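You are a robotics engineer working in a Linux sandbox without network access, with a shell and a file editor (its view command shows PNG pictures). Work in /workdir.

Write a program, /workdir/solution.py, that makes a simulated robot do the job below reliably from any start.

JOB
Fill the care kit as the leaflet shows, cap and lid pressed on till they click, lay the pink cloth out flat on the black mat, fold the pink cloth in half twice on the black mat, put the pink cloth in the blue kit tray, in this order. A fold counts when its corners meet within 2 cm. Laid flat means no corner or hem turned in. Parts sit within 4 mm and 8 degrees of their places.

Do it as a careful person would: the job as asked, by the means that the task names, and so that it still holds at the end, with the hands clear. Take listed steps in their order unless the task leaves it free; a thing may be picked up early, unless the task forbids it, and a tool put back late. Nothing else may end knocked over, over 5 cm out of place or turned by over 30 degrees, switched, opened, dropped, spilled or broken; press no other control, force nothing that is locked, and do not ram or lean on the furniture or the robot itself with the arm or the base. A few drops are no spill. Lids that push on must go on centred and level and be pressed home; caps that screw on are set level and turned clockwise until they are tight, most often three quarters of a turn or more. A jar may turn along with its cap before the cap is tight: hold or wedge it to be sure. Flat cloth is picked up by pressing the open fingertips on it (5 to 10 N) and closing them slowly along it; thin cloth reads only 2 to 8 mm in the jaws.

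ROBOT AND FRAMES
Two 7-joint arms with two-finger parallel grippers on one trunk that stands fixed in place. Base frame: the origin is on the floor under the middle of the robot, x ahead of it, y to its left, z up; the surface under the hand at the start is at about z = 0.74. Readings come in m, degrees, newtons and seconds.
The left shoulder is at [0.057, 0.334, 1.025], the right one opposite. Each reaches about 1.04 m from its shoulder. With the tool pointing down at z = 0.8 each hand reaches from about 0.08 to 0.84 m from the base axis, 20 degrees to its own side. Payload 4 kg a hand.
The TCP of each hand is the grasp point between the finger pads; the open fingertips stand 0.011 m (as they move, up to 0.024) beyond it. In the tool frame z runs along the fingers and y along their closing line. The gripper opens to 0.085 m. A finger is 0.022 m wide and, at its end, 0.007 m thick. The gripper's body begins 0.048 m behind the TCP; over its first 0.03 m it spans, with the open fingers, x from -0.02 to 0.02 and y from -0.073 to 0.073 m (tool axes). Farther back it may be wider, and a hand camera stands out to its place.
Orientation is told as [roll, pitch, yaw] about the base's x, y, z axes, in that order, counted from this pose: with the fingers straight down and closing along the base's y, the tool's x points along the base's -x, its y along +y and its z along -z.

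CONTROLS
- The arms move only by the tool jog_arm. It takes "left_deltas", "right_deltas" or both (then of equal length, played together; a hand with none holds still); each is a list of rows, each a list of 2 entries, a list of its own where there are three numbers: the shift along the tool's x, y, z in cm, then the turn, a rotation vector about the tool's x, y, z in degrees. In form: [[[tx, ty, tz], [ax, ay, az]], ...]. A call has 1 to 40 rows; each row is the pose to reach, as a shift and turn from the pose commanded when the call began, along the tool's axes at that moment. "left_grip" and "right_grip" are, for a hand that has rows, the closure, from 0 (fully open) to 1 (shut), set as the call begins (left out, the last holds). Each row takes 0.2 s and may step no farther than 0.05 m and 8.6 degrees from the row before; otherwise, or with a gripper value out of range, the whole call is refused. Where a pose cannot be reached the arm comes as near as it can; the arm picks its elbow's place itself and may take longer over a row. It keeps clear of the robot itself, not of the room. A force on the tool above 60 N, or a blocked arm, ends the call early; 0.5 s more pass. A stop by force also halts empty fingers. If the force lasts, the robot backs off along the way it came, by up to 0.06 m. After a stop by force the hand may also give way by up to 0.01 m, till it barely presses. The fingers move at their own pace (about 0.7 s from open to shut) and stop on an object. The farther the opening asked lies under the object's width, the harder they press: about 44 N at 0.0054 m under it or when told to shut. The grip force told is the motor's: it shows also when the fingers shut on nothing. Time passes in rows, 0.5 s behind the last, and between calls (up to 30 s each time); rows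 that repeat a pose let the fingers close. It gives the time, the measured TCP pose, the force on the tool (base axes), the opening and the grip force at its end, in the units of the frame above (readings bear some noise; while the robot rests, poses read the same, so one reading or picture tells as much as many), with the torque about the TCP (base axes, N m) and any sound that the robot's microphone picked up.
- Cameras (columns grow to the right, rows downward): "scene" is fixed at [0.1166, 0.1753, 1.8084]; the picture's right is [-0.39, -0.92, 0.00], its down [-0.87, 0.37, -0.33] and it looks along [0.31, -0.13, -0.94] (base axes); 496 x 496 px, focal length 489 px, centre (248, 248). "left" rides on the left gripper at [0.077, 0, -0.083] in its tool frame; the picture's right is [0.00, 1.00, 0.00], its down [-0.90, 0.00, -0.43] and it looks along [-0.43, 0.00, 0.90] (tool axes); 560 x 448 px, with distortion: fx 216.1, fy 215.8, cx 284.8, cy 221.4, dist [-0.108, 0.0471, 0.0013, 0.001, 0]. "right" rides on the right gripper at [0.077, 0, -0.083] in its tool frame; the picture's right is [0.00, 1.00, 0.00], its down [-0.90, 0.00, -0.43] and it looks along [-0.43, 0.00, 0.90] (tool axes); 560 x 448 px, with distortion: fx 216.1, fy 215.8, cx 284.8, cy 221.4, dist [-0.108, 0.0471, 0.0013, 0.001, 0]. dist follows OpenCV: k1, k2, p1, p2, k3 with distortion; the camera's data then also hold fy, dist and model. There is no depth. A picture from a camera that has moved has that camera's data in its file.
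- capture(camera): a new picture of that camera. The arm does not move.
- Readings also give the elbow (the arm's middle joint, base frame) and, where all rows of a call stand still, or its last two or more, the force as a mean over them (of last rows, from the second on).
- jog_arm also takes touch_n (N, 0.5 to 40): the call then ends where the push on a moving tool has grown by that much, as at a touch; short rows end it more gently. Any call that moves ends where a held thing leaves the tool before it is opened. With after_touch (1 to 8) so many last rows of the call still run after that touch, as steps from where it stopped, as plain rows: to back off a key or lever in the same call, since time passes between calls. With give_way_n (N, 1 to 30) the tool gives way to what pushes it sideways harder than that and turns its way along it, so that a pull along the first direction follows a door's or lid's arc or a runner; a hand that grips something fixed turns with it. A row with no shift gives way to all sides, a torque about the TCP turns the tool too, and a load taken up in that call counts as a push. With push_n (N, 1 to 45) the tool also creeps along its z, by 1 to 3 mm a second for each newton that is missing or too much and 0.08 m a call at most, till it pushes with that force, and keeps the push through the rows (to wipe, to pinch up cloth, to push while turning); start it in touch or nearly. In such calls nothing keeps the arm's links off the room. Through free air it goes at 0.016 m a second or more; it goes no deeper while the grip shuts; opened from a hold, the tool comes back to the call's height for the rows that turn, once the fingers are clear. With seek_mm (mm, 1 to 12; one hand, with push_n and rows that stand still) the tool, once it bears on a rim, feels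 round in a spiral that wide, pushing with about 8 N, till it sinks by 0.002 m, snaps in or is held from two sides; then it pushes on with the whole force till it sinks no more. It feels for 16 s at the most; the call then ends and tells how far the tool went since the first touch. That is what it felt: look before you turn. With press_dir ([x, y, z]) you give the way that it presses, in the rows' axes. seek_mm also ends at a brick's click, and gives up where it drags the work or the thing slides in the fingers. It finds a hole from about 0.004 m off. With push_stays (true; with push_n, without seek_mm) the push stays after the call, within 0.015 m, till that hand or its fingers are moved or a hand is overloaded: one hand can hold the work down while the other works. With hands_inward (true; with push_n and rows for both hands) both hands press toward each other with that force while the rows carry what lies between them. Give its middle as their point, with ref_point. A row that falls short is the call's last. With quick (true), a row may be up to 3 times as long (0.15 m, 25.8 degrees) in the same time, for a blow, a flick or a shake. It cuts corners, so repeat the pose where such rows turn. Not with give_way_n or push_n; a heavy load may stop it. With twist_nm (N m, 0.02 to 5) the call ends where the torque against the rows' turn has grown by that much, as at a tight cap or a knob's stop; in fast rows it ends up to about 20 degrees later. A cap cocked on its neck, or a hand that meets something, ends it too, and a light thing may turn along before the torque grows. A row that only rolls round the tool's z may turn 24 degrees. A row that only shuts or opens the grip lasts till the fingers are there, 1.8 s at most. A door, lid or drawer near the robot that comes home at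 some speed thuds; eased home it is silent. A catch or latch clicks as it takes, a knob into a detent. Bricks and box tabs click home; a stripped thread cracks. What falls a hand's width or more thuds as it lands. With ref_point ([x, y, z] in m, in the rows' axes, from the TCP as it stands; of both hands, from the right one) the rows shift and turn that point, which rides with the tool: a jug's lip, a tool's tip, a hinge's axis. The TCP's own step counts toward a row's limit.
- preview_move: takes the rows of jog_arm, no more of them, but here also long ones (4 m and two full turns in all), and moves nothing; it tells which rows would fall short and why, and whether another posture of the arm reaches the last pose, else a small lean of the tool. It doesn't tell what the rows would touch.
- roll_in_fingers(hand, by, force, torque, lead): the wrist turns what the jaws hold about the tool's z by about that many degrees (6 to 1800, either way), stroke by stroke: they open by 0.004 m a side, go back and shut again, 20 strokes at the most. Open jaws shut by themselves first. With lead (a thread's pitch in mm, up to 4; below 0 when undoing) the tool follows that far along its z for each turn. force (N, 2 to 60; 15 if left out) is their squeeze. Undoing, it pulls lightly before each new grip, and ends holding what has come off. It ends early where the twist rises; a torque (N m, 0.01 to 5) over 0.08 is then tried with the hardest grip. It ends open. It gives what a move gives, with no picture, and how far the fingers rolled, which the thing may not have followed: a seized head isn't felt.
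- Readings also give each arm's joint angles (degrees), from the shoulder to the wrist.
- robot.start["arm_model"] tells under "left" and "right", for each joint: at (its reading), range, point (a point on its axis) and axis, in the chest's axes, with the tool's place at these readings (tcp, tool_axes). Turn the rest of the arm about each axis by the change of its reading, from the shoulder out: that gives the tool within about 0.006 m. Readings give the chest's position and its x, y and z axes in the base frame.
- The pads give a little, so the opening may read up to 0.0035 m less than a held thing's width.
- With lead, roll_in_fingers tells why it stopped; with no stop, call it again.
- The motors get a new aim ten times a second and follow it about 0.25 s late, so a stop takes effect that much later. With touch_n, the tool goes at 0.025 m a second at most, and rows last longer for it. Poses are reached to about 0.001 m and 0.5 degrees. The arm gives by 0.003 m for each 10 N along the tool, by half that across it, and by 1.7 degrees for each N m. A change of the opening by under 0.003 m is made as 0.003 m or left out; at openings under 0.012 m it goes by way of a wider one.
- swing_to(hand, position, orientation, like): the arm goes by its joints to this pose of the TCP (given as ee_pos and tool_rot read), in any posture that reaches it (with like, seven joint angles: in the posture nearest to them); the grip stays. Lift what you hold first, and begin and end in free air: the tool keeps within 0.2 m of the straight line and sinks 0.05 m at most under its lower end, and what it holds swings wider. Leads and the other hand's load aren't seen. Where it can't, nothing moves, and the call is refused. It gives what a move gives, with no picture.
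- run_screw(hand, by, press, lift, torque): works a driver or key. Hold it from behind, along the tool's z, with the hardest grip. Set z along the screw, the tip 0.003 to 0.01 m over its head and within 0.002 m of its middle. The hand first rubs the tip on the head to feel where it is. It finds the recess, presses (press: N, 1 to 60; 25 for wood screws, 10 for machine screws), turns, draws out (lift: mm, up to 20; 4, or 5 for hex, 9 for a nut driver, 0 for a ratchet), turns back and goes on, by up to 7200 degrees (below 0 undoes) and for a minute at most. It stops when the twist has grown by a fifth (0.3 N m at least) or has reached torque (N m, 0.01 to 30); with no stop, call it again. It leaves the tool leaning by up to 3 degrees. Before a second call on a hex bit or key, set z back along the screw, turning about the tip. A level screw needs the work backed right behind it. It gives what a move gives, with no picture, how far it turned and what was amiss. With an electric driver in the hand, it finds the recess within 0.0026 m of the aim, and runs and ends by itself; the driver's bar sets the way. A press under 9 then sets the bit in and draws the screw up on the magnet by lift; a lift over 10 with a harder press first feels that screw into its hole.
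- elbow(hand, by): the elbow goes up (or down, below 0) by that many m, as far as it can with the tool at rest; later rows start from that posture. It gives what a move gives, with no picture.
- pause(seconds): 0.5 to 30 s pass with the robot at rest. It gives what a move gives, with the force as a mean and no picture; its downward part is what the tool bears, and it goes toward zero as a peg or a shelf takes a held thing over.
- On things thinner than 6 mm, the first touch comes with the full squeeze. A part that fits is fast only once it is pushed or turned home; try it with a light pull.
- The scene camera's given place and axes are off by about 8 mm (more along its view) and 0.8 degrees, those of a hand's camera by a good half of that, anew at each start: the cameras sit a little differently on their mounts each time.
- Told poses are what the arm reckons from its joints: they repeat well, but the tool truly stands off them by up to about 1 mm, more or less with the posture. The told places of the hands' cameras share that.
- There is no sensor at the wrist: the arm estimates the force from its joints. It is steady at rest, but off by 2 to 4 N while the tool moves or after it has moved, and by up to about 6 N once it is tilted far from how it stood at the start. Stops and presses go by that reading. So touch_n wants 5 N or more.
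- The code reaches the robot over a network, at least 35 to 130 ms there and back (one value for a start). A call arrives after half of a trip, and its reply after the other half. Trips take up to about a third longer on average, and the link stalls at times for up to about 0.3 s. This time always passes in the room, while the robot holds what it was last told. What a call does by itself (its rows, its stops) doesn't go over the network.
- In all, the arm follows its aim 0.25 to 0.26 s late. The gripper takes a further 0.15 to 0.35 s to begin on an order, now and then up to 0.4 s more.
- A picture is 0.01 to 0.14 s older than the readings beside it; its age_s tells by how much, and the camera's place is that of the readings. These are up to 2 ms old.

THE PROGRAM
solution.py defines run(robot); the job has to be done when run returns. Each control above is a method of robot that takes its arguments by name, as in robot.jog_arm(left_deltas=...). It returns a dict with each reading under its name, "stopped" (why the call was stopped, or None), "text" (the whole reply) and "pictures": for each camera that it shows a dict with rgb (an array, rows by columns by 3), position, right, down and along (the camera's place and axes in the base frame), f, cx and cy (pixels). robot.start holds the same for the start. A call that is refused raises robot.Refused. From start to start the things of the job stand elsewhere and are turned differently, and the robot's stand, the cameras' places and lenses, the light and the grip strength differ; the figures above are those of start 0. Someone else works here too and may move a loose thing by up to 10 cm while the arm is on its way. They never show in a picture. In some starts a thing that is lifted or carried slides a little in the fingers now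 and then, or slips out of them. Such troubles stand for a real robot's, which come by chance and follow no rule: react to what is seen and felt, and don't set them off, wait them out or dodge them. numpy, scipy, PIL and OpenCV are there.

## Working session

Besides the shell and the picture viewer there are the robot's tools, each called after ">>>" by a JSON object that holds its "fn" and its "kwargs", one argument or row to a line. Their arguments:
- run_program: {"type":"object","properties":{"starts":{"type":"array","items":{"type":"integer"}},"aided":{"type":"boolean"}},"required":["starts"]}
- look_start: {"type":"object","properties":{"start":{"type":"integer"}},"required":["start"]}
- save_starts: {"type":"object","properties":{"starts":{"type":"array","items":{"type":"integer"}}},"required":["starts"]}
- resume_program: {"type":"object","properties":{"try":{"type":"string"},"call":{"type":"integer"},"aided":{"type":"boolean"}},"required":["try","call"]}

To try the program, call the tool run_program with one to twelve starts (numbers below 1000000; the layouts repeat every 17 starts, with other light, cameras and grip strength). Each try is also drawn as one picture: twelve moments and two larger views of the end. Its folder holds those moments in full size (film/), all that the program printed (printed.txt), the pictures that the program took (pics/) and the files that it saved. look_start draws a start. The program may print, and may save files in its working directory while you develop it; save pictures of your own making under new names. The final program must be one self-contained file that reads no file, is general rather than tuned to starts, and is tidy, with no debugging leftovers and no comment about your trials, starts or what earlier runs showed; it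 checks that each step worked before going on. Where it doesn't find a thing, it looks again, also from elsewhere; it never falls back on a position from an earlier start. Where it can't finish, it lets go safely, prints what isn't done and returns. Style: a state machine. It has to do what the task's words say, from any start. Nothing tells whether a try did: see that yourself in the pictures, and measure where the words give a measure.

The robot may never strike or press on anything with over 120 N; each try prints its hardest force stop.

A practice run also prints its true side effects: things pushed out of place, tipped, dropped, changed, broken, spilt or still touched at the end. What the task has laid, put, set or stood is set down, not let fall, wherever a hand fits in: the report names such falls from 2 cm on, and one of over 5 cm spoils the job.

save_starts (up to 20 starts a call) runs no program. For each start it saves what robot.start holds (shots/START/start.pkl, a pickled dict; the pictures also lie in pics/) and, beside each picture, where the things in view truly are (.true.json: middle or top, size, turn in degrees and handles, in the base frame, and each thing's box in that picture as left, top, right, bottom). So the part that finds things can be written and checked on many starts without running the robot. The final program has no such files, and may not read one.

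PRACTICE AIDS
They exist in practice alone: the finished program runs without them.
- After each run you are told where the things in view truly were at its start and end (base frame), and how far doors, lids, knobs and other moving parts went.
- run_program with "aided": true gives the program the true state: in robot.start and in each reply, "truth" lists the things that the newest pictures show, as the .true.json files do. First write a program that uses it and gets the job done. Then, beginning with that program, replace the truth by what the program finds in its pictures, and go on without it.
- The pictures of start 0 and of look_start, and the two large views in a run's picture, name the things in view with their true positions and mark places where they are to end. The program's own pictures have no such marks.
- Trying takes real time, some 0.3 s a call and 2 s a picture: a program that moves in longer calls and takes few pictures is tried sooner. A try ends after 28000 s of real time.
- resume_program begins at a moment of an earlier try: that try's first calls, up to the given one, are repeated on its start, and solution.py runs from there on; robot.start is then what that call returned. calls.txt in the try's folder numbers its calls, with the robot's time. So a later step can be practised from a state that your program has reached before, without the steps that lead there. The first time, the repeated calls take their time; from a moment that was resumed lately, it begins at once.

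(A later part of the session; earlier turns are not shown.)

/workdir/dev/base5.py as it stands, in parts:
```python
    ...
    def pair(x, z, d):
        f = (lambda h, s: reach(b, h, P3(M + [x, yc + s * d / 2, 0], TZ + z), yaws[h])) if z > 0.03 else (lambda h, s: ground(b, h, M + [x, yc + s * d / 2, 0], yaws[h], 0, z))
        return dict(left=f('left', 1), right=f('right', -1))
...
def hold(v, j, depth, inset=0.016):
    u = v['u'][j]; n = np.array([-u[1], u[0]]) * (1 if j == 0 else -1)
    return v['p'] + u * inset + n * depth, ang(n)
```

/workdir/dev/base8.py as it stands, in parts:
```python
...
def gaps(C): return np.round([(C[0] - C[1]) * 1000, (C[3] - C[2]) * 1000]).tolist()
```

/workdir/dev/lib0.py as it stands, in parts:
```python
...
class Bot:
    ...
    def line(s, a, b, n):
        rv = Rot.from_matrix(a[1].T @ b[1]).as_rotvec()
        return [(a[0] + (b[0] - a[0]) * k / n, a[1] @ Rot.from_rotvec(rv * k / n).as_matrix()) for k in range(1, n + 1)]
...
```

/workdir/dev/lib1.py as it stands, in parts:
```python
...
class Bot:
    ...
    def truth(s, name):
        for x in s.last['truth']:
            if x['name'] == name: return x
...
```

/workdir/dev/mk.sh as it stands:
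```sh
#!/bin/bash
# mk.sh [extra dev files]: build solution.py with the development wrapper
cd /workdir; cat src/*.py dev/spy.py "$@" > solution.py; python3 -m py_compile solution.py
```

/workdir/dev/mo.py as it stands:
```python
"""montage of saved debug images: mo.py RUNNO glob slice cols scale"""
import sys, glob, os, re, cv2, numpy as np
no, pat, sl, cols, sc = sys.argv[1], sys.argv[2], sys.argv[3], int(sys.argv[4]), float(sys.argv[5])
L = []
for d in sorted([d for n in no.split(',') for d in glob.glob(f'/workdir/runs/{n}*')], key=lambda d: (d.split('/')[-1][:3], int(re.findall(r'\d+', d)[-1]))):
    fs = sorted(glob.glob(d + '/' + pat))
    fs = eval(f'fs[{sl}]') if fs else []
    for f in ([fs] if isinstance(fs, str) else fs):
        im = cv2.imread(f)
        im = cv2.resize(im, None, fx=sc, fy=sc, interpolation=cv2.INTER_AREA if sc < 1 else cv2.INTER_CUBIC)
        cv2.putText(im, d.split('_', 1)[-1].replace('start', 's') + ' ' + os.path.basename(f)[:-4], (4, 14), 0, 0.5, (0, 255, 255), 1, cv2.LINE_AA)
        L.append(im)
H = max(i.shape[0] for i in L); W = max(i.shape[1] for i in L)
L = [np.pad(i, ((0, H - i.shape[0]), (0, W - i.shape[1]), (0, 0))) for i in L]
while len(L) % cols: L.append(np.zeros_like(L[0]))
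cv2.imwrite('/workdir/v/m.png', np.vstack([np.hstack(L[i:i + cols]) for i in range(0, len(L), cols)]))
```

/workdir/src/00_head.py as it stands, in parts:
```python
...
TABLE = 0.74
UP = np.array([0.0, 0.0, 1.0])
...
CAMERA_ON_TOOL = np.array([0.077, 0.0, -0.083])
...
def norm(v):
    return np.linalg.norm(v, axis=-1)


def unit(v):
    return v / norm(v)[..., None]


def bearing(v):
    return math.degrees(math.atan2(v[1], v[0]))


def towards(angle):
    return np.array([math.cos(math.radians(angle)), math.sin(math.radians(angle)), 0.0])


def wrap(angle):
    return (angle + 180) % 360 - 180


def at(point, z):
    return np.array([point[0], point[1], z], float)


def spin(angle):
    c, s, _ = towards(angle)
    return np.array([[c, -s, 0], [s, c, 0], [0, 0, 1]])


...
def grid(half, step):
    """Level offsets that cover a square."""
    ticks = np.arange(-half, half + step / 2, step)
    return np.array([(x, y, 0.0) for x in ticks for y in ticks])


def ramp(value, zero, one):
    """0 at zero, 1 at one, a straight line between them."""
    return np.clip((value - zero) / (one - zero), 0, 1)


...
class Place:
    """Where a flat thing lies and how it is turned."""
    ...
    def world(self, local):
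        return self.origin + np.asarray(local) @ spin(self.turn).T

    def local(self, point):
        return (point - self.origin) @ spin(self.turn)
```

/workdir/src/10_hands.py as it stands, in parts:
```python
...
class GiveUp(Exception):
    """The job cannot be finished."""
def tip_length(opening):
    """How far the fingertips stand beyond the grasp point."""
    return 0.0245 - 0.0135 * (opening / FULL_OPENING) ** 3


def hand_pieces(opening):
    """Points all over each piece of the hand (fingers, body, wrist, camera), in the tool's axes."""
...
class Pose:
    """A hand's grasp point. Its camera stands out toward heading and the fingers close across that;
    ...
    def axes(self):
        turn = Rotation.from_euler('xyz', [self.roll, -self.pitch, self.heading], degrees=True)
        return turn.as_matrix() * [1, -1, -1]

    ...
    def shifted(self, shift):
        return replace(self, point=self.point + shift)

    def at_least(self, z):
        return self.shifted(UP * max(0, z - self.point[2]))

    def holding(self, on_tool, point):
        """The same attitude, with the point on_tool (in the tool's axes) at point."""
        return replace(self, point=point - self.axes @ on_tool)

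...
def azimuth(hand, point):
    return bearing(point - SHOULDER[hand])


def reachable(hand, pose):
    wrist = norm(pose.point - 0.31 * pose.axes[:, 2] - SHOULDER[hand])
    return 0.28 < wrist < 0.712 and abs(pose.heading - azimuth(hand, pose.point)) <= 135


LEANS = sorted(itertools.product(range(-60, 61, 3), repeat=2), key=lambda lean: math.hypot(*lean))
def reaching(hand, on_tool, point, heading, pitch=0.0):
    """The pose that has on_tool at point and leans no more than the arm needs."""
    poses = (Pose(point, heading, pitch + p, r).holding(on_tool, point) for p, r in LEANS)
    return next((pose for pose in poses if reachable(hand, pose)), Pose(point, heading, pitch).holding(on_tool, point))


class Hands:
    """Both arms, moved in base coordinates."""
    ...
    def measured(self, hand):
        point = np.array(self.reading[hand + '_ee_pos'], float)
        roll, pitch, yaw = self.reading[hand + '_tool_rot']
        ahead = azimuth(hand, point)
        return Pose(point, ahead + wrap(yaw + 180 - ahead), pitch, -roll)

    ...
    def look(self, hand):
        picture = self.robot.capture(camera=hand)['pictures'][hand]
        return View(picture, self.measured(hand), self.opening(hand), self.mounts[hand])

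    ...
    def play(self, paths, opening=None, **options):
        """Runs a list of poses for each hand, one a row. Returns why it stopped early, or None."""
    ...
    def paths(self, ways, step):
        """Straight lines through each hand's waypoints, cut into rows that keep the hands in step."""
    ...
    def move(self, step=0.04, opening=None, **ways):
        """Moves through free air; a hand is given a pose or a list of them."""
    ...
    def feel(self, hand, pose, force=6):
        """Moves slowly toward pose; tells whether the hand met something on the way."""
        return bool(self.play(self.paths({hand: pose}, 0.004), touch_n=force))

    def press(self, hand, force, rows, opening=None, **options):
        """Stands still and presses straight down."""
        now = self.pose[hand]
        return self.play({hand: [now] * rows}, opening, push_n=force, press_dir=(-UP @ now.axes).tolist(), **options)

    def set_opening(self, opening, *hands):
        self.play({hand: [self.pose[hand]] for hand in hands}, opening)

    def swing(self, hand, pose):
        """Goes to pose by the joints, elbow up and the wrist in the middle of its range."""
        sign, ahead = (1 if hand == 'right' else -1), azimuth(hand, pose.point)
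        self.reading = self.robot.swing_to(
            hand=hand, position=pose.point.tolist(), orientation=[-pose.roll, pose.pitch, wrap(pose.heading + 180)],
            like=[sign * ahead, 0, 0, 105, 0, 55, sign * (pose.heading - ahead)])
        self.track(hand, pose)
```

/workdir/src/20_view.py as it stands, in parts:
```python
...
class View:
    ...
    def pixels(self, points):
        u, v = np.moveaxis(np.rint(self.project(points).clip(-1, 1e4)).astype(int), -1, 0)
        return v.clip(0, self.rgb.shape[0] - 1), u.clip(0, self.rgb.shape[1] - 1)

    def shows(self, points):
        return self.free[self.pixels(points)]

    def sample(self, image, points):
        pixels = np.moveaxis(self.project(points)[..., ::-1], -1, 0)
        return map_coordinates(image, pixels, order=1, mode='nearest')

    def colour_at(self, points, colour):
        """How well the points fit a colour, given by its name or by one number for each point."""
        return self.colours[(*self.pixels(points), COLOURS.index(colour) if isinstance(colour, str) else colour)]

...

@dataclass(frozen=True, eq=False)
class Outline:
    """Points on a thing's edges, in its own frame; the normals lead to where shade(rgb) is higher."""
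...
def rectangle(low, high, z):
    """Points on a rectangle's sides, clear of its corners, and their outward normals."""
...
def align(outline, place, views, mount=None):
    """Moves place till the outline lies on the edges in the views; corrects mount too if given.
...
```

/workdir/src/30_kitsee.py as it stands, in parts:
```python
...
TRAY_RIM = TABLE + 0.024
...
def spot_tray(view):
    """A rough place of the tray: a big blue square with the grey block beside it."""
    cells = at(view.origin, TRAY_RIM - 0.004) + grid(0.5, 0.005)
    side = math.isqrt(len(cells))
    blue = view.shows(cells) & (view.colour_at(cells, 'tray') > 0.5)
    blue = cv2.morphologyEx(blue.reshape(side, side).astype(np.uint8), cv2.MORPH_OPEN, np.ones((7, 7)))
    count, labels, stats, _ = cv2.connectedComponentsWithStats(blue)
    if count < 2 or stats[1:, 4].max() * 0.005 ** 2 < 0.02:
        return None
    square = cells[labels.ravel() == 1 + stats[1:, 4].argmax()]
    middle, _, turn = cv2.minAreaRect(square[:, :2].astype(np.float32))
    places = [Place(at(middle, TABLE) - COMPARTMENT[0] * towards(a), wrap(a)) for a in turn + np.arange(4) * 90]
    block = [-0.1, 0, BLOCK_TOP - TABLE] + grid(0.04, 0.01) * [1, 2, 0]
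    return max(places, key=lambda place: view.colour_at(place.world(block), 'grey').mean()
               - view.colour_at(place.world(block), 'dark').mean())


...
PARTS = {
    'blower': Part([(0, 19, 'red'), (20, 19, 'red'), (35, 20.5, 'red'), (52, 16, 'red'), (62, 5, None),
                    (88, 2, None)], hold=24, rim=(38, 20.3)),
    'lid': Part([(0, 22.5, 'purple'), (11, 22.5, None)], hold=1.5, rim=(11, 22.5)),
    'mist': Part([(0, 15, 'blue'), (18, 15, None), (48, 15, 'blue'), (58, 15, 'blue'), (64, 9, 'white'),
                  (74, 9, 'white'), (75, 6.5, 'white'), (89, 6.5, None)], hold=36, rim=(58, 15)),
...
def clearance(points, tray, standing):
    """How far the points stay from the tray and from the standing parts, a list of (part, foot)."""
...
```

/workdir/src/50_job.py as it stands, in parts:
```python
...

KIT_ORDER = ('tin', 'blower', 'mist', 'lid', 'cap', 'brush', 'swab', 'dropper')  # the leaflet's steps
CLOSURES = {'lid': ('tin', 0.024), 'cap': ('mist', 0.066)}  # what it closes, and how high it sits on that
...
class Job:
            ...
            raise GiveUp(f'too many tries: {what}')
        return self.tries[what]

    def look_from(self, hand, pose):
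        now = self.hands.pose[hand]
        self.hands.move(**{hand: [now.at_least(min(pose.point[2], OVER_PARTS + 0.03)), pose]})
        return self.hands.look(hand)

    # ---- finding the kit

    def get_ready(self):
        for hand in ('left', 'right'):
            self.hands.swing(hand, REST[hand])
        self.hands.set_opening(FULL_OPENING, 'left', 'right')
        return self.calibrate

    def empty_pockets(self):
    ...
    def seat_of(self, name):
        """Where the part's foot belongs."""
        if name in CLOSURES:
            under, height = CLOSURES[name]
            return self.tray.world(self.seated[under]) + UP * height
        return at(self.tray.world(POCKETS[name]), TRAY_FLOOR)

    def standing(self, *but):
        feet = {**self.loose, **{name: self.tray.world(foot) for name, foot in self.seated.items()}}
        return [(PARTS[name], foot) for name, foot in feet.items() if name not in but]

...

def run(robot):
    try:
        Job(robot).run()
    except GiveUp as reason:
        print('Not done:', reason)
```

```bash
cd /workdir && python3 - <<'E'
p='src/00_head.py'; s=open(p).read()
s=s.replace('''    """Level offsets that cover a square."""
    ticks = np.arange(-half, half + step / 2, step)
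    return np.array([(x, y, 0.0) for x in ticks for y in ticks])
''','''    """Level offsets that cover a square, row by row."""
    ticks = np.arange(-half, half + step / 2, step)
    return np.stack(np.meshgrid(ticks, ticks, [0.0], indexing='ij'), -1).reshape(-1, 3)


def square(values):
    """Values that belong to a grid, as an image."""
    return values.reshape(2 * (math.isqrt(len(values)),) + values.shape[1:])
''')
open(p,'w').write(s)

p='src/20_view.py'; s=open(p).read()
s=s.replace('''@dataclass(frozen=True, eq=False)
class Outline:''','''def opened(mask, size):
    """The mask without what is thinner than size."""
    return cv2.morphologyEx(mask.astype(np.uint8), cv2.MORPH_OPEN, np.ones((size, size))) > 0


def largest(mask):
    """The mask's largest connected patch."""
    count, labels, stats, _ = cv2.connectedComponentsWithStats(mask.astype(np.uint8))
    return labels == 1 + stats[1:, cv2.CC_STAT_AREA].argmax() if count > 1 else mask


def spot_rectangle(view, colour, z, least_area):
    """The middle, the sides and the turn of the largest patch of this colour at height z, or None."""
    cells = at(view.origin, z) + grid(0.5, 0.005)
    patch = cells[largest(opened(square(view.shows(cells) & (view.colour_at(cells, colour) > 0.5)), 7)).ravel()]
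    return cv2.minAreaRect(patch[:, :2].astype(np.float32)) if len(patch) * 0.005 ** 2 > least_area else None


@dataclass(frozen=True, eq=False)
class Outline:''')
open(p,'w').write(s)

p='src/30_kitsee.py'; s=open(p).read()
a=s.index("    cells = at(view.origin, TRAY_RIM - 0.004)"); b=s.index("    places = [Place(at(middle, TABLE)")
s=s[:a]+'''    blue = spot_rectangle(view, 'tray', TRAY_RIM - 0.004, 0.02)
    if blue is None:
        return None
    middle, _, turn = blue
'''+s[b:]
open(p,'w').write(s)

p='src/50_job.py'; s=open(p).read()
a=s.index("KIT_ORDER ="); b=s.index("    # ---- finding the kit")
s='''

# ---------------------------------------------------------------------------- the state machines

REST = {'left': Pose(np.array([0.5, 0.35, 1.05]), 0, 20), 'right': Pose(np.array([0.4, -0.4, 1.05]), 20, 20)}
OVER_PARTS = TABLE + 0.11  # nothing of the kit stands this high


def lookout(hand, point, height, heading=0.0, pitch=0.0):
    """The pose that has the hand's camera straight above point."""
    return reaching(hand, CAMERA_ON_TOOL, at(point, TABLE + height), heading, pitch)


class Machine:
    """Each state is a method that does one step and returns the next state, or None at the end."""

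    def __init__(self, hands):
        self.hands = hands
        self.tries = {}

    def run(self):
        state = self.begin
        while state:
            try:
                state = state()
            except Interrupted as reason:
                print('Interrupted:', reason)
                self.count('recover', 12)
                state = self.recover

    def count(self, what, most):
        """Counts a try at something and gives up when there have been too many."""
        self.tries[what] = self.tries.get(what, 0) + 1
        if self.tries[what] > most:
            raise GiveUp(f'too many tries: {what}')
        return self.tries[what]

    def look_from(self, hand, pose):
        now = self.hands.pose[hand]
        self.hands.move(**{hand: [now.at_least(min(pose.point[2], OVER_PARTS + 0.03)), pose]})
        return self.hands.look(hand)


KIT_ORDER = ('tin', 'blower', 'mist', 'lid', 'cap', 'brush', 'swab', 'dropper')  # the leaflet's steps
CLOSURES = {'lid': ('tin', 0.024), 'cap': ('mist', 0.066)}  # what it closes, and how high it sits on that
FINGER_ROOM = 0.016


class KitJob(Machine):
    """Fills the kit with the right hand."""

    def __init__(self, hands):
        super().__init__(hands)
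        self.tray = None
        self.views = []  # the last survey of the loose parts
        self.loose = {}  # name: foot, of the parts on the table
        self.seated = {}  # name: foot in the tray's frame
        self.held = None  # (name, the hand's pose at the part's foot)
        self.goal = None  # the hand's pose when the held part is home

'''+s[b:]
s=s.replace("def get_ready(self):","def begin(self):")
s=s[:s.index("def run(robot):")].rstrip()+'\n'
open(p,'w').write(s)
E
cat > src/90_run.py <<'E'


def run(robot):
    hands = Hands(robot)
    kit = KitJob(hands)
    try:
        kit.run()
        ClothJob(hands, kit.tray, kit.standing()).run()
    except GiveUp as reason:
        print('Not done:', reason)
E
cat > src/40_cloth.py <<'E'


# ---------------------------------------------------------------------------- the cloth

SIDE = 0.298
MAT_HALF = np.array([0.195, 0.22])
MAT_OUTLINE = Outline(*rectangle(-MAT_HALF, MAT_HALF, 0.0), np.array([-0.5, 1.0, 0.0]))


def spot_mat(view):
    """A rough place of the black mat, or None."""
    black = spot_rectangle(view, 'dark', TABLE, 0.06)
    if black is None or abs(max(black[1]) - 2 * MAT_HALF[1]) > 0.04:
        return None
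    middle, sides, turn = black
    return Place(at(middle, TABLE), wrap(2 * (turn + 90 * (sides[0] > sides[1]))) / 2)


def is_pink(rgb):
    red, green, blue = np.moveaxis(rgb, -1, 0)
    excess = 0.65 * red + 0.35 * blue - green
    return (excess > np.maximum(12, 0.12 * red)) & (blue > 0.85 * green) & (red > 0.97 * blue) & (green > 0.35 * red)


class Room:
    """What the hands must keep clear of at the mat: the filled kit, and all that hides the table behind the mat."""

    STEP = 0.005

    def __init__(self, mat, views, tray, standing):
        self.mat, self.tray, self.standing = mat, tray, standing
        cells = mat.origin + grid(0.6, self.STEP)
        on_mat = self.margin(cells) > -0.005
        free = cells[:, 0] < mat.origin[0] + 0.13
        for view in views:
            free |= view.shows(cells) & ((view.colour_at(cells, 'table') + view.colour_at(cells, 'tray') > 0.4)
                                         | on_mat & (view.colour_at(cells, 'dark') > 0.5)
                                         | is_pink(view.rgb[view.pixels(cells)]))
        self.first, self.gaps = cells[0], distance_transform_edt(~opened(square(~free), 5)) * self.STEP

    def margin(self, points):
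        """How far inside the mat's edges the points lie."""
        return (MAT_HALF - np.abs(self.mat.local(points)[..., :2])).min(-1)

    def gap(self, points):
        """How far the points lie from what stands behind the mat."""
        index = np.rint((points - self.first) / self.STEP).astype(int).clip(0, len(self.gaps) - 1)
        return self.gaps[index[..., 0], index[..., 1]]

    def admits(self, pose, body):
        """Is there room for the hand, given by the points of its body, at pose?"""
        points = pose.point + body @ pose.axes.T
        return self.gap(points).min() > 0.012 and clearance(points, self.tray, self.standing) > 0.008

    def touching(self, hand, point, heading, opening=0.0, level=False, most=54):
        """The pose with the fingertips on point that leans least, or None. If level, both touch."""
        body = np.vstack(hand_pieces(opening))
        for pitch, roll in LEANS:
            if math.hypot(pitch, roll) > most:
                return None
            if roll == 0 or not level and pitch % 9 == roll % 9 == 0:
                pose = fingertips_on(point, heading, pitch, roll, opening)
                if reachable(hand, pose) and reachable(hand, pose.shifted(UP * 0.04)) and self.admits(pose, body):
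                    return pose


def fingertips_on(point, heading, pitch, roll, opening):
    """The pose in which the fingertips' middle is over point and their lowest edge as high as it."""
    pose = Pose(point, heading, pitch, roll)
    edge = np.abs(pose.axes[2, :2]) @ [0.011, opening / 2 + 0.007]
    return pose.holding([0, 0, tip_length(opening)], point + UP * edge)


def line_through(points):
    """A line's middle and direction, and how far the points stray from it."""
    middle = points.mean(0)
    along = np.linalg.svd(points - middle, full_matrices=False)[2][0]
    along *= np.sign(along @ (points[-1] - points[0]))
    return middle, along, np.abs((points - middle) @ np.cross(UP, along)).max()


@dataclass(frozen=True, eq=False)
class Tip:
    """A point where the cloth's outline turns. flaw is near 0 where it looks like a true, flat corner."""
    index: int
    point: np.ndarray
    ahead: np.ndarray  # the outline's direction from here, counterclockwise
    behind: np.ndarray  # and clockwise
    angle: float
    flaw: float


class Shape:
    """The cloth as seen from above. Its outline has a point each mm, counterclockwise."""

    def __init__(self, outline):
        self.outline = outline
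        moments = cv2.moments((outline[:, :2] * 1000).astype(np.float32))
        self.area = moments['m00'] / 1e6
        self.middle = at(np.array([moments['m10'], moments['m01']]) / moments['m00'] / 1000, outline[0, 2])
        behind, ahead = (np.roll(outline, shift, 0) - outline for shift in (14, -14))
        angles = np.degrees(np.arctan2(np.cross(ahead, behind)[:, 2], (ahead * behind).sum(1))) % 360
        self.tips = [self.tip(k) for k in np.flatnonzero(angles < 140)
                     if angles[k] == angles.take(k + np.arange(-12, 13), mode='wrap').min()]

    def stretch(self, index, first, last):
        """The outline's points from first to last mm beyond index."""
        return self.outline.take(index + np.arange(first, last, np.sign(last)), 0, mode='wrap')

    def tip(self, index):
        (middle, ahead, stray), (other, behind, other_stray) = (
            line_through(self.stretch(index, 5 * way, 30 * way)) for way in (1, -1))
        angle = (bearing(behind) - bearing(ahead)) % 360
        apex = middle + ahead * np.linalg.lstsq(np.array([ahead, -behind]).T, other - middle, rcond=None)[0][0]
        blunt = norm(self.stretch(index, -6, 7) - apex).min()
        bowed = max(line_through(self.stretch(index, 5 * way, 70 * way))[2] for way in (1, -1))
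        flaw = (abs(angle - 90) / 10 + max(0, blunt - 0.0015) / 0.001 + max(0, stray - 0.0006, other_stray - 0.0006) / 0.0007
                + min(1.0, max(0, bowed - 0.002) / 0.003))
        return Tip(index, apex if blunt < 0.005 else self.outline[index], ahead, behind, angle, flaw)

    def share_beyond(self, a, b):
        """The share of the area that lies to the right of the line from a to b."""
        right = np.cross(UP, unit(a - b))
        cut = self.outline - np.minimum((self.outline - a) @ right, 0)[:, None] * right
        return cv2.contourArea(cut[:, :2].astype(np.float32)) / self.area


def cloth_shape(view, middle, room, z=TABLE):
    """The shape of the cloth round middle, or None, and whether all of it is in view."""
    cells = at(middle, z) + grid(0.34, 0.001)
    image = square(np.stack([view.sample(view.rgb[..., k], cells) for k in range(3)], -1))
    red, shown = image[..., 0], square(view.shows(cells))
    glaring = (red > 200) & square((room.margin(cells) > 0) & (room.gap(cells) > 0.01))
    mask = largest(opened(shown & (is_pink(cv2.GaussianBlur(image, (0, 0), 1)) | glaring), 7)).astype(np.uint8)
    if mask.sum() < 3000:
        return None, False
    # The edge lies where the red is halfway between the cloth's and the ground's.
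    inside, near = (grow(mask, np.ones((7, 7))) > 0 for grow in (cv2.erode, cv2.dilate))
    high, low = (cv2.GaussianBlur(red * zone, (0, 0), 4) / (cv2.GaussianBlur(np.float32(zone), (0, 0), 4) + 1e-9)
                 for zone in (inside, ~near))
    mask = inside | near & np.where(high > low + 25, red > (high + low) / 2, mask > 0)
    contour = max(cv2.findContours(mask.astype(np.uint8), cv2.RETR_EXTERNAL, cv2.CHAIN_APPROX_NONE)[0], key=len)[:, 0]
    outline = gaussian_filter1d(square(cells)[contour[:, 1], contour[:, 0]], 1.0, axis=0, mode='wrap')
    outline = outline[::int(np.sign(cv2.contourArea(outline[:, :2].astype(np.float32), True)))]
    outline = np.vstack([outline, outline[:1]])
    run = np.r_[0, np.cumsum(norm(np.diff(outline, axis=0)))]
    outline = np.stack([np.interp(np.arange(0, run[-1], 0.001), run, column) for column in outline.T], -1)
    return Shape(outline), bool(np.pad(shown[1:-1, 1:-1], 1)[near].all())
E
cat > src/60_clothjob.py <<'E'


NARROW = 0.035  # the opening that pinches one layer at its hem


@dataclass(frozen=True, eq=False)
class Hold:
    """A pinch: the open hand's pose on the cloth, and the way from its outer finger to its inner one."""
    pose: Pose
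    inward: np.ndarray
    opening: float
    turn: float = 0.0  # what the hand has to turn by afterwards
    cost: float = 0.0


class ClothJob(Machine):
    """Lays the cloth flat, folds it twice and puts it in the tray. The left hand looks and does the single-handed work."""

    def __init__(self, hands, tray, standing):
        super().__init__(hands)
        self.tray, self.standing = tray, standing
        self.mat = self.room = self.shape = None
        self.history = []  # (what was done, where) since the cloth last changed much

    # ---- finding the mat and the cloth

    def begin(self):
        self.hands.move(right=[self.hands.pose['right'].at_least(OVER_PARTS + 0.05), REST['right']])
        return self.calibrate

    def find_mat(self):
        for spot in ((0.48, 0.2), (0.4, 0.05), (0.55, 0.35), (0.6, 0.1)):
            view = self.look_from('left', lookout('left', spot, 0.48, pitch=10))
            rough = spot_mat(view)
            if rough:
                self.mat, _, share = align(MAT_OUTLINE, rough, [view])
                if share > 0.3:
                    return view
        raise GiveUp('the mat is nowhere to be seen')

    def calibrate(self):
        """Finds how the left camera sits on its hand, and what stands behind the mat."""
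        self.count('calibrate', 3)
        views = [self.find_mat()]
        ahead = azimuth('left', self.mat.origin)
        for x, y, height, heading, pitch in ((0, 0, 0.26, ahead + 90, 0), (-0.03, 0, 0.26, ahead - 90, 0),
                                             (0, 0, 0.42, 0, 8), (0.08, -0.1, 0.42, 0, 25), (0.12, 0.15, 0.42, 0, 28)):
            views.append(self.look_from('left', lookout('left', self.mat.world([x, y, 0]), height, heading, pitch)))
        self.mat, mount, share = align(MAT_OUTLINE, self.mat, views, self.hands.mounts['left'])
        if share < 0.6:
            return self.calibrate
        self.hands.mounts['left'] = mount
        self.room = Room(self.mat, views, self.tray, self.standing)
        return self.inspect

    def look_at_cloth(self):
        """Looks at the mat, and from elsewhere if the cloth is not all in view there."""
        spots = [self.mat.world([x, y, 0]) for x, y in ((0, 0), (0.3, 0.1), (0, -0.3), (0.1, 0.3), (-0.15, 0))]
        best = None
        for spot in spots:
            beyond = max(0, spot[0] - self.mat.origin[0] - 0.14)
            view = self.look_from('left', lookout('left', spot - [beyond, 0, 0], 0.42, pitch=8 + 120 * beyond))
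            shape, whole = cloth_shape(view, spot, self.room)
            if shape and (whole or best is None or shape.area > best.area):
                best = shape
            if whole:
                break
        if best is None:
            raise GiveUp('the cloth is nowhere to be seen')
        self.shape = best
        return best

    # ---- what the hands can do with cloth

    def come_down(self, hand, pose, opening):
        """Brings the hand over the cloth and down to just above pose."""
        now, back = self.hands.pose[hand], -pose.axes[:, 2]
        above = pose.shifted(back * 0.05 + UP * 0.02)
        high = reaching(hand, np.zeros(3), above.at_least(OVER_PARTS + 0.04).point, pose.heading, pose.pitch)
        way = [high] if now.point[2] > OVER_PARTS else [now.at_least(TABLE + 0.06)]
        self.hands.move(**{hand: way + [above, pose.shifted(UP * 0.012)]}, opening=opening)
        self.hands.move(**{hand: pose.shifted(UP * 0.002)}, step=0.005)

    def slide(self, way):
        """Draws the cloth's top layer along with the shut left fingertips, through the given poses."""
        self.come_down('left', way[0], 0.0)
        self.hands.press('left', 4, 2)
        sunk = self.hands.pose['left'].point - way[0].point
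        path = self.hands.paths({'left': [pose.shifted(sunk) for pose in way[1:]]}, 0.01)['left']
        self.hands.press('left', 4, path)
        self.hands.move(left=self.hands.pose['left'].shifted(UP * 0.04))

    def sliding_way(self, start, end):
        """Poses that take the left fingertips from start to end, or None."""
        points = np.linspace(start, end, 2 + int(norm(end - start) / 0.1))
        ahead, ways = azimuth('left', points.mean(0)), []
        for turn in (0, 45, -45, 90, -90):
            way = [self.room.touching('left', point, ahead + turn) for point in points]
            if all(way):
                ways.append((max(norm(pose.angles[1:]) for pose in way) + abs(turn) / 5, way))
                if ways[-1][0] < 20:
                    break
        return min(ways, key=lambda option: option[0])[1] if ways else None

    def pinch(self, hand, hold):
        """Presses the open fingertips down and closes them slowly, the inner one staying in its place."""
        self.come_down(hand, hold.pose, hold.opening)
        self.hands.press(hand, 7, 3)
        start = self.hands.pose[hand]
        for opening in np.arange(hold.opening - 0.006, 0.011, -0.006):
            pose = start.shifted(hold.inward * (hold.opening - opening) * SHIFT)
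            self.hands.press(hand, 7, [replace(pose, point=at(pose.point, self.hands.pose[hand].point[2]))], opening)
        self.hands.press(hand, 7, 5, 0.0)
        self.hands.move(**{hand: self.hands.pose[hand].shifted(UP * 0.006)}, step=0.01)
        return self.holds(hand)

    def holds(self, *hands):
        return all(self.hands.opening(hand) > 0.0006 for hand in hands)

    def let_go(self, *hands):
        """Opens the hands a little and takes them off the cloth; the right one goes to rest."""
        self.hands.play({hand: [self.hands.pose[hand]] * 3 for hand in hands}, 0.03)
        self.hands.move(**{hand: self.hands.pose[hand].shifted(UP * 0.05) for hand in hands}, step=0.02)
        if 'right' in hands:
            now = self.hands.pose['right']
            high = reaching('right', np.zeros(3), now.at_least(OVER_PARTS + 0.08).point - [0.03, 0, 0], now.heading)
            self.hands.move(right=[high, REST['right']])

    def corner_hold(self, hand, tip, hem, side, goal):
        """The best pinch at a corner, whose hem must then be turned to point toward goal."""
        turn = wrap(goal - bearing(hem))
        normal = unit(side - (side @ hem) * hem)
        options = []
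        for inward, spot, extra in ((normal, tip.point + 0.014 * hem + (NARROW / 2 - 0.005) * normal, 0.0),
                                    (hem, tip.point + 0.014 * normal + (NARROW / 2 - 0.005) * hem, ALONG_COST)):
            for flip, slack in itertools.product((90, -90), (0, 15, -15)):
                ahead = azimuth(hand, spot)
                heading = ahead + wrap(bearing(inward) + flip + slack - ahead)
                pose = self.room.touching(hand, spot, heading, NARROW, level=True, most=45)
                ends = [azimuth(hand, self.mat.world([x, -0.13 * goal / 90, 0])) for x in (-0.2, 0.12)]
                if pose and max(abs(heading + turn - end) for end in ends) < 135:
                    cost = extra + abs(slack) / 15 + (pose.pitch / 30) ** 2 + abs(heading - ahead) / 200
                    options.append(Hold(pose, spin(slack) @ inward, NARROW, turn, cost))
        return min(options, key=lambda hold: hold.cost, default=None)

    def pair_holds(self, first, second):
        """Holds for both hands at two tips that follow each other counterclockwise, or None."""
        ends = [(first, first.ahead, first.behind), (second, second.behind, second.ahead)]
        left, right = ends if first.point[1] > second.point[1] else ends[::-1]
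        holds = {'left': self.corner_hold('left', *left, -90), 'right': self.corner_hold('right', *right, 90)}
        if not all(holds.values()):
            return None
        body = np.vstack(hand_pieces(NARROW))[::3]
        one, other = (hold.pose.point + body @ hold.pose.axes.T for hold in holds.values())
        return holds if norm(one[:, None] - other).min() > 0.07 else None

    def pair_pose(self, headings, middle, gap, angle=90.0):
        """Both hands' poses with their fingertips gap apart round middle, the left one toward angle."""
        return {hand: reaching(hand, [0, 0, tip_length(0)], middle + side * gap / 2 * towards(angle), headings[hand])
                for hand, side in (('left', 1), ('right', -1))}

    def carry(self, stations, step):
        self.hands.move(**{hand: [station[hand] for station in stations] for hand in stations[0]}, step=step)

    # ---- laying it flat

    def inspect(self):
        """Decides what the cloth needs next."""
        self.count('spread', 40)
        shape = self.look_at_cloth()
        if shape.area > 0.075:
            return self.touch_up
        return self.spread

    def tried(self, what, point):
        """How often this was done near point lately."""
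        return sum(done == what and norm(where - point) < 0.03 for done, where in self.history[-8:])

    def spread(self):
        """Lays the cloth down by two neighbouring corners, or draws a corner out if no two are at hand."""
        shape, pairs = self.shape, []
        for first, second in itertools.permutations([tip for tip in shape.tips if tip.angle < 130], 2):
            span = second.point - first.point
            if 0.18 < norm(span) < 0.32 and shape.share_beyond(first.point, second.point) < 0.3:
                cost = (min(first.flaw, 5) + min(second.flaw, 5) + 12 * shape.share_beyond(first.point, second.point)
                        + 3 * ramp(norm(span), 0.28, 0.18) + 2 * abs(unit(span)[0]) ** 2
                        + 2 * self.tried('pinch', first.point) + 2 * self.tried('pinch', second.point))
                pairs.append((cost, first, second))
        drawn = sum(1 for _ in itertools.takewhile(lambda entry: entry[0] == 'draw', self.history[::-1]))
        plans = [(cost + sum(hold.cost for hold in holds.values()) / 2, first, second, holds)
                 for cost, first, second in sorted(pairs, key=lambda pair: pair[0])[:5]
                 for holds in [self.pair_holds(first, second)] if holds]
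        cost, first, second, holds = min(plans, key=lambda plan: plan[0], default=(math.inf, None, None, None))
        if cost > 5 + 2 * drawn + 4 * (shape.area > 0.06) or self.room.margin(shape.middle) < 0.03:
            return self.draw_out
        self.history += [('pinch', first.point), ('pinch', second.point)]
        self.lay(holds)
        return self.inspect

    def draw_out(self):
        """Draws the most corner-like tip over the mat, so that the cloth trails out behind it."""
        shape, options = self.shape, []
        ends = self.mat.world(grid(0.18, 0.02))
        ends = ends[(ends[:, 0] < self.mat.origin[0] + 0.15) & (self.room.margin(ends) > 0.025)]
        for tip in shape.tips:
            start = tip.point + 0.016 * unit(tip.ahead + tip.behind)
            way, length = unit(ends - start + 1e-9), norm(ends - start)
            outward = unit(unit(tip.point - shape.middle) - 0.5 * unit(tip.ahead + tip.behind))
            middles = shape.middle + way * np.maximum(length - 0.06, 0)[:, None]
            cost = (min(tip.flaw, 5) + 5 * (1 - way @ outward) + 4 * ramp(length, 0.14, 0.0)
                    + 25 * norm(middles - self.mat.world([-0.01, -0.02, 0])) + 3 * self.tried('draw', tip.point))
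            options.append((cost.min(), start, ends[cost.argmin()], tip))
        for _, start, end, tip in sorted(options, key=lambda option: option[0]):
            way = self.sliding_way(start, end)
            if way:
                self.history += [('draw', end + tip.point - start)]
                self.slide(way)
                return self.inspect
        raise GiveUp('the cloth is out of reach')

    def lay(self, holds):
        """Lifts the cloth by both holds, pulls its hem taut and lays it down away from the robot."""
        for hand in holds:
            if not self.pinch(hand, holds[hand]):
                return self.let_go(*({'left', hand}))
        left, right = (self.hands.pose[hand].tip for hand in ('left', 'right'))
        gap, top = norm(left - right), self.mat.world([-0.21, -0.01, 0.33])
        stations = []
        for share, rise in ((0, 0.12), (0.25, 0.45), (0.5, 0.7), (0.75, 0.9), (1, 1)):
            headings = {hand: hold.pose.heading + share * hold.turn for hand, hold in holds.items()}
            middle = at((left + right) / 2 * (1 - share) + top * share, TABLE + 0.33 * rise)
            stations.append(self.pair_pose(headings, middle, gap, 90 + (1 - share) * (bearing(left - right) - 90)))
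        self.carry(stations, 0.035)
        self.hands.feel('left', self.hands.pose['left'].shifted(towards(90) * (0.31 - gap)), 5)
        gap = norm(self.hands.pose['left'].tip - self.hands.pose['right'].tip) - 0.006
        self.carry([self.pair_pose(headings, self.mat.world([x, -0.01, z]), gap)
                    for x, z in ((-0.21, 0.33), (-0.21, 0.285), (-0.07, 0.14), (0.08, 0.025), (0.115, 0.008))], 0.025)
        self.let_go('left', 'right')

    def touch_up(self):
        return None

    def recover(self):
        self.hands.set_opening(0.04, 'left', 'right')
        for hand in ('left', 'right'):
            self.hands.move(**{hand: self.hands.pose[hand].at_least(OVER_PARTS + 0.05)})
        self.hands.move(right=REST['right'])
        return self.inspect


SHIFT = 0.5
ALONG_COST = 2.0
E
python3 - <<'E'
p='/workdir/src/10_hands.py'; s=open(p).read()
s=s.replace('''        """Stands still and presses straight down."""
        now = self.pose[hand]
        return self.play({hand: [now] * rows}, opening, push_n=force, press_dir=(-UP @ now.axes).tolist(), **options)
''','''        """Presses straight down through the rows: a list of poses, or a number of rows to stand still for."""
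        now = self.pose[hand]
        path = [now] * rows if isinstance(rows, int) else rows
        return self.play({hand: path}, opening, push_n=force, press_dir=(-UP @ now.axes).tolist(), **options)
''')
open(p,'w').write(s)
E
cat > dev/spy.py <<'E'


# ---- development wrapper
import builtins, time as _time, pickle as _pickle
_log = open('log.txt', 'a', buffering=1)
def print(*a): builtins.print(*a, file=_log)
_NAMES = dict(tin='silver polish tin', blower='red dust blower', mist='blue mist bottle', lid='purple tin lid', cap='orange pump cap', brush='yellow port brush', swab='green swab tube', dropper='brown dropper bottle', tray='blue kit tray', cloth='pink cloth', mat='black mat')
def _r(v, k=1000, n=1): return (np.asarray(v, float) * k).round(n).tolist()
def _i(v): return np.rint(np.asarray(v, float) * 1000).astype(int).tolist()
class Spy:
    def __init__(s, r):
        s.r = r; s.start = r.start; s.Refused = r.Refused; s.n = 0; s.truth = {}; s.t0 = _time.time(); s.take(r.start); s.last = r.start; s.job = None; s.story = []; s.dbg = None
    def take(s, out):
        s.truth.update({t['name']: t for t in out.get('truth', [])})
    def T(s, n): return s.truth.get(_NAMES[n])
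    def C(s): return np.array(s.T('cloth')['own_corners']) if s.T('cloth') else None
    def __getattr__(s, name):
        def call(**kw):
            out = getattr(s.r, name)(**kw); s.n += 1; s.take(out)
            if name != 'capture': s.last = out
            notes = ' '.join(l for l in out['text'].split('\n') if not l.startswith(('left_', 'right_', 'time_s', 'chest', 'left joints', 'right joints', 'truth')))
            if name == 'capture':
                h = kw['camera']; print(f'  #{s.n} capture {h}')
                if h == 'scene': return out
                q = s.job.hands.measured(h); _pickle.dump((out['pictures'][h], (q.point, *q.angles), s.job.hands.opening(h), s.job.hands.mounts.get(h), out.get('truth')), open(f'cap_{s.n:03d}.pkl', 'wb'))
            else:
                hs = [h for h in ('left', 'right') if h + '_deltas' in kw or kw.get('hand') == h]
                opts = {k: (round(float(v), 2) if isinstance(v, float) else v) for k, v in kw.items() if not k.endswith('deltas') and k not in ('press_dir', 'position', 'orientation', 'like')}
                print(f'  #{s.n} t={out["time_s"]}', opts, *[f"{h[0]} {_r(out[h+'_ee_pos'])} {out[h+'_tool_rot']} F={out[h+'_force']} w={out[h+'_gripper_width']*1000:.1f}/{out[h+'_gripper_force']}" for h in hs], notes[:260])
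                if getattr(s.job, 'held', None) and s.T(s.job.held[0]): t = s.T(s.job.held[0]); print('      inhand', s.job.held[0], _r(np.array(t['centre']) - out['right_ee_pos'], n=0), t['tilt'])
                if isinstance(s.job, ClothJob) and s.job.mat and s.T('cloth'): print('      cloth', _i(s.C() - s.job.mat.origin), s.T('cloth').get('lies_open'))
            return out
        return call
def _trace(cls, name, show=None):
    f = getattr(cls, name)
    def g(self, *a, **k):
        if show is None:
            SPY.job = self; print(f'STATE {name} t={SPY.last.get("time_s")} wall={_time.time()-SPY.t0:.0f}')
        out = f(self, *a, **k)
        if show: print('   ', name, show(self, out, *a))
        return out
    g.__name__ = name
    setattr(cls, name, g)
def _tracef(name, show):
    f = globals()[name]
    def g(*a, **k):
        out = f(*a, **k); print('   ', name, show(out, *a)); return out
    globals()[name] = g
def _err(n, p):
    t = SPY.T(n)
    return f'{n} {_r(p)}' + (f' err {_r((np.array(p) - t["centre"])[:2])} z {t["foot_top_z"]} tilt {t["tilt"]}' if t else '')
_PN = {id(p): n for n, p in PARTS.items()}
_HELP = {'empty_pockets', 'standing', 'short_of_goal', 'holds', 'let_go_', 'look_at_cloth'}
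for _c in (KitJob, ClothJob):
    for _n in [n for n, f in vars(_c).items() if hasattr(f, '__code__') and n not in _HELP and f.__code__.co_argcount == 1 and not f.__code__.co_flags & 4]: _trace(_c, _n)
_trace(KitJob, 'measure', lambda s, o, n, *a: None if o is None else _err(n, o))
_trace(KitJob, 'picking_pose', lambda s, o, n: (n, o.angles.round()))
_trace(Part, 'spot', lambda s, o, *a: (_err(_PN[id(s)], o[0]), round(float(o[1]), 2)))
_tracef('align', lambda o, *a: (_r(o[0].origin[:2]), round(o[0].turn, 2), None if o[1] is None else _r(o[1]), round(float(o[2]), 2)))
_tracef('centre_of_rings', lambda o, v, g, *a: (_r(o), 'moved', _r((o - g)[:2])))

def _px(p): return tuple(int(round(x)) for x in ((SPY.dbg[1][1] + .27 - p[1]) * 1000, (SPY.dbg[1][0] + .27 - p[0]) * 1000))
def _save(): cv2.imwrite(SPY.dbg[2], SPY.dbg[0])
def _note(text):
    SPY.story.append(text); print('  NOTE', text)
    if SPY.dbg: SPY.dbg[3] += 1; cv2.putText(SPY.dbg[0], text, (4, 540 - 24 * SPY.dbg[3]), 0, .8, (0, 255, 255), 2, cv2.LINE_AA); _save()
def _drawn(o, view, middle, room, z=TABLE):
    shape, whole = o
    if shape is None or not whole: return None
    cells = at(middle, z) + grid(0.27, 0.001)[::-1]
    im = np.ascontiguousarray(square(np.stack([view.sample(view.rgb[..., k], cells) for k in (2, 1, 0)], -1)).astype(np.uint8))
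    im[square((room.gap(cells) > 0) & (room.gap(cells) < .006))] = (0, 0, 200)
    SPY.dbg = [im, middle, f'dbg_{SPY.n:03d}.png', 0]
    for t in shape.tips:
        c = (0, 255, 0) if t.flaw < 2 else (0, 160, 255)
        cv2.circle(im, _px(t.point), 5, c, 1, cv2.LINE_AA); cv2.putText(im, f'{t.flaw:.1f}', np.add(_px(t.point), (7, -5)).tolist(), 0, .6, c, 1, cv2.LINE_AA)
    C = SPY.C()
    if C is not None:
        for k, c in enumerate(C):
            cv2.drawMarker(im, _px(c), (255, 255, 0), cv2.MARKER_TILTED_CROSS, 7); cv2.putText(im, f'c{k}' + (f':{(c[2]-TABLE)*1000:.0f}' if c[2] > TABLE + .0075 else ''), np.add(_px(c), (5, 18)).tolist(), 0, .6, (255, 255, 0), 1, cv2.LINE_AA)
    _note(f'{shape.area / SIDE ** 2:.2f}' + (f'/{SPY.T("cloth").get("lies_open")}' if C is not None else ''))
    return round(shape.area, 4), [(_i(t.point[:2] - room.mat.origin[:2]), round(t.angle), round(float(t.flaw), 1)) for t in shape.tips]
_tracef('cloth_shape', _drawn)
def _slid(s, o, way):
    cv2.arrowedLine(SPY.dbg[0], _px(way[0].tip), _px(way[-1].tip), (0, 0, 255), 2, cv2.LINE_AA, tipLength=.1); _save(); SPY.story.append('S')
    return [(_i(q.tip - s.mat.origin), q.angles.round().tolist()) for q in way]
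_trace(ClothJob, 'slide', _slid)
def _pinched(s, o, h, hold):
    p = hold.pose.point + hold.pose.axes[:, 2] * tip_length(hold.opening); y = hold.pose.axes[:, 1] * hold.opening / 2
    cv2.line(SPY.dbg[0], _px(p - y), _px(p + y), (255, 0, 0) if o else (0, 0, 255), 3, cv2.LINE_AA); _save(); SPY.story.append('P' if o else 'miss')
    return h, o, hold.pose.angles.round().tolist(), round(hold.turn), s.hands.opening(h)
_trace(ClothJob, 'pinch', _pinched)
_run = run
def run(robot):
    global SPY
    SPY = Spy(robot)
    try: _run(SPY)
    finally: print('STORY', ' '.join(SPY.story))
    builtins.print(SPY.job.tries)
E
cat > dev/nokit.py <<'E'


def _run(robot):
    hands = Hands(robot); kit = SPY.job = KitJob(hands)
    for hand in ('left', 'right'): hands.swing(hand, REST[hand])
    kit.tray = Place(at(SPY.T('tray')['centre'], TABLE))
    for n in KIT_ORDER: kit.seated[n] = kit.tray.local(kit.seat_of(n))
    try: ClothJob(hands, kit.tray, kit.standing()).run()
    except GiveUp as reason: print('Not done:', reason)
E
sed -i "s/self.count('spread', 40)/self.count('spread', 7)/" src/60_clothjob.py; dev/mk.sh dev/nokit.py
```

```text
(no output)
```

>>> {"fn": "run_program", "kwargs": {
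  "starts": [4],
  "aided": true
}}

```text
start 4: the program ran to its end; ended at 196 s after 94 calls; force stops 0; side effects: none; picture: runs/033_start4/film.png
truly, at the start (base frame, m): blue mist bottle middle [0.667, -0.325, 0.784], turned 26.0 degrees; red dust blower middle [0.36, -0.464, 0.784], turned -122.0 degrees; silver polish tin middle [0.509, -0.419, 0.755], turned -106.0 degrees; brown dropper bottle middle [0.722, -0.363, 0.774], turned 138.0 degrees; green swab tube middle [0.343, -0.313, 0.773], turned 98.0 degrees; yellow port brush middle [0.407, -0.317, 0.77], turned -125.0 degrees; orange pump cap middle [0.391, -0.373, 0.754], turned 13.0 degrees; purple tin lid middle [0.433, -0.427, 0.745], turned 180.0 degrees; pink cloth middle [0.724, 0.288, 0.76], its own corners [[0.809, 0.225, 0.753], [0.75, 0.307, 0.741], [0.715, 0.411, 0.741], [0.663, 0.206, 0.741]], 31% lying open; black mat top [0.432, 0.18, 0.74], turned -90.0 degrees; kit case top [0.472, -0.16, 0.744], turned -90.0 degrees; blue kit tray middle [0.425, -0.16, 0.752], turned -90.0 degrees; care kit leaflet middle [0.756, -0.023, 0.873], turned -92.0 degrees; pocketed middle frame middle [0.447, -0.575, 0.756], turned -90.0 degrees
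truly, at the end (base frame, m): blue mist bottle middle [0.667, -0.325, 0.784], turned 26.0 degrees; red dust blower middle [0.36, -0.464, 0.784], turned -122.0 degrees; silver polish tin middle [0.509, -0.419, 0.755], turned -106.0 degrees; brown dropper bottle middle [0.722, -0.363, 0.774], turned 138.0 degrees; green swab tube middle [0.343, -0.313, 0.773], turned 98.0 degrees; yellow port brush middle [0.407, -0.317, 0.77], turned -125.0 degrees; orange pump cap middle [0.391, -0.373, 0.754], turned 13.0 degrees; purple tin lid middle [0.433, -0.427, 0.745], turned 180.0 degrees; pink cloth middle [0.459, 0.13, 0.744], its own corners [[0.564, 0.018, 0.741], [0.609, 0.228, 0.742], [0.356, 0.302, 0.741], [0.387, 0.097, 0.742]], 74% lying open; black mat top [0.432, 0.18, 0.74], turned -90.0 degrees; kit case top [0.472, -0.16, 0.744], turned -90.0 degrees; care kit leaflet middle [0.756, -0.023, 0.873], turned -92.0 degrees; pocketed middle frame middle [0.447, -0.575, 0.756], turned -90.0 degrees; wide parts rest middle [0.447, -0.625, 0.746], turned -90.0 degrees; blue kit tray middle [0.425, -0.16, 0.752], turned -90.0 degrees; copper backed screen middle [0.447, -0.675, 0.754], turned -90.0 degrees
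{'calibrate': 1, 'spread': 8, 'recover': 1}
```

```bash
cd /workdir && python3 dev/mo.py 033 'dbg*' ':' 4 0.6; grep -E "STATE|align|slide|pinch|Interr|Not done|STORY|short|stopped" runs/033_start4/log.txt | cut -c1-330
```

```text
STATE begin t=12.9 wall=23
STATE calibrate t=14.1 wall=25
STATE find_mat t=14.1 wall=25
    align ([432.1, 179.6], 0.0, None, 0.0)
    align ([430.2, 177.8], -2.05, [], 0.28)
    align ([426.3, 180.4], -0.21, [], 0.49)
    align ([432.2, 181.0], 0.05, [-1.5, 0.2, -3.0, 0.4, -1.4, -10.3], 0.95)
STATE inspect t=40.6 wall=87
STATE spread t=46.5 wall=100
STATE draw_out t=46.5 wall=100
    slide [([236, 40, 6], [-23.0, 18.0, -27.0]), ([152, 0, 3], [-23.0, 18.0, 0.0]), ([68, -40, 0], [-23.0, 0.0, 0.0]), ([-16, -80, 0], [-23.0, 0.0, 0.0]), ([-100, -120, 0], [-23.0, 0.0, 0.0])]
STATE inspect t=63.5 wall=178
STATE spread t=65.9 wall=185
STATE draw_out t=65.9 wall=185
    slide [([-1, 91, 0], [-2.0, 0.0, 0.0]), ([-51, 136, 0], [-2.0, 0.0, 0.0]), ([-100, 180, 1], [-2.0, -3.0, 0.0])]
STATE inspect t=76.6 wall=239
STATE spread t=79.2 wall=247
  #46 t=99.8 {} l [351.9, 355.2, 769.1] [-0.3, 0.1, -95.2] F=[-0.7, -0.2, 0.0] w=0.0/0.0 stopped in row 2 (left hand): the held thing left the tool; the commanded pose is now the measured one
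Interrupted: stopped in row 2 (left hand): the held thing left the tool; the commanded pose is now the measured one
STATE recover t=99.8 wall=344
STATE inspect t=105.1 wall=356
STATE spread t=108.5 wall=363
STATE draw_out t=108.5 wall=364
    slide [([85, -42, 0], [-29.0, 0.0, 0.0]), ([102, -111, 0], [-29.0, 0.0, 0.0]), ([120, -180, 0], [-29.0, 0.0, 0.0])]
STATE inspect t=119.8 wall=408
STATE spread t=122.8 wall=414
STATE draw_out t=122.8 wall=414
    slide [([-35, 124, 0], [1.0, 0.0, 0.0]), ([-78, 152, 0], [1.0, 0.0, 0.0]), ([-120, 180, 1], [1.0, -6.0, 0.0])]
STATE inspect t=133.1 wall=447
STATE spread t=135.7 wall=454
STATE draw_out t=135.7 wall=454
    slide [([79, -123, 0], [-32.0, 0.0, 0.0]), ([140, -180, 3], [-32.0, 9.0, 9.0])]
STATE inspect t=145.7 wall=483
STATE spread t=148.8 wall=491
    pinch ('left', True, [77.0, -15.0, 0.0], 13, 0.0007)
    pinch ('right', False, [76.0, 0.0, 0.0], 14, 0.0)
STATE inspect t=195.5 wall=657
Not done: too many tries: spread
STORY 0.28/0.31 S 0.58/0.59 S 0.60/0.61 0.59/0.6 S 0.68/0.7 S 0.73/0.75 S 0.73/0.75 P miss
```

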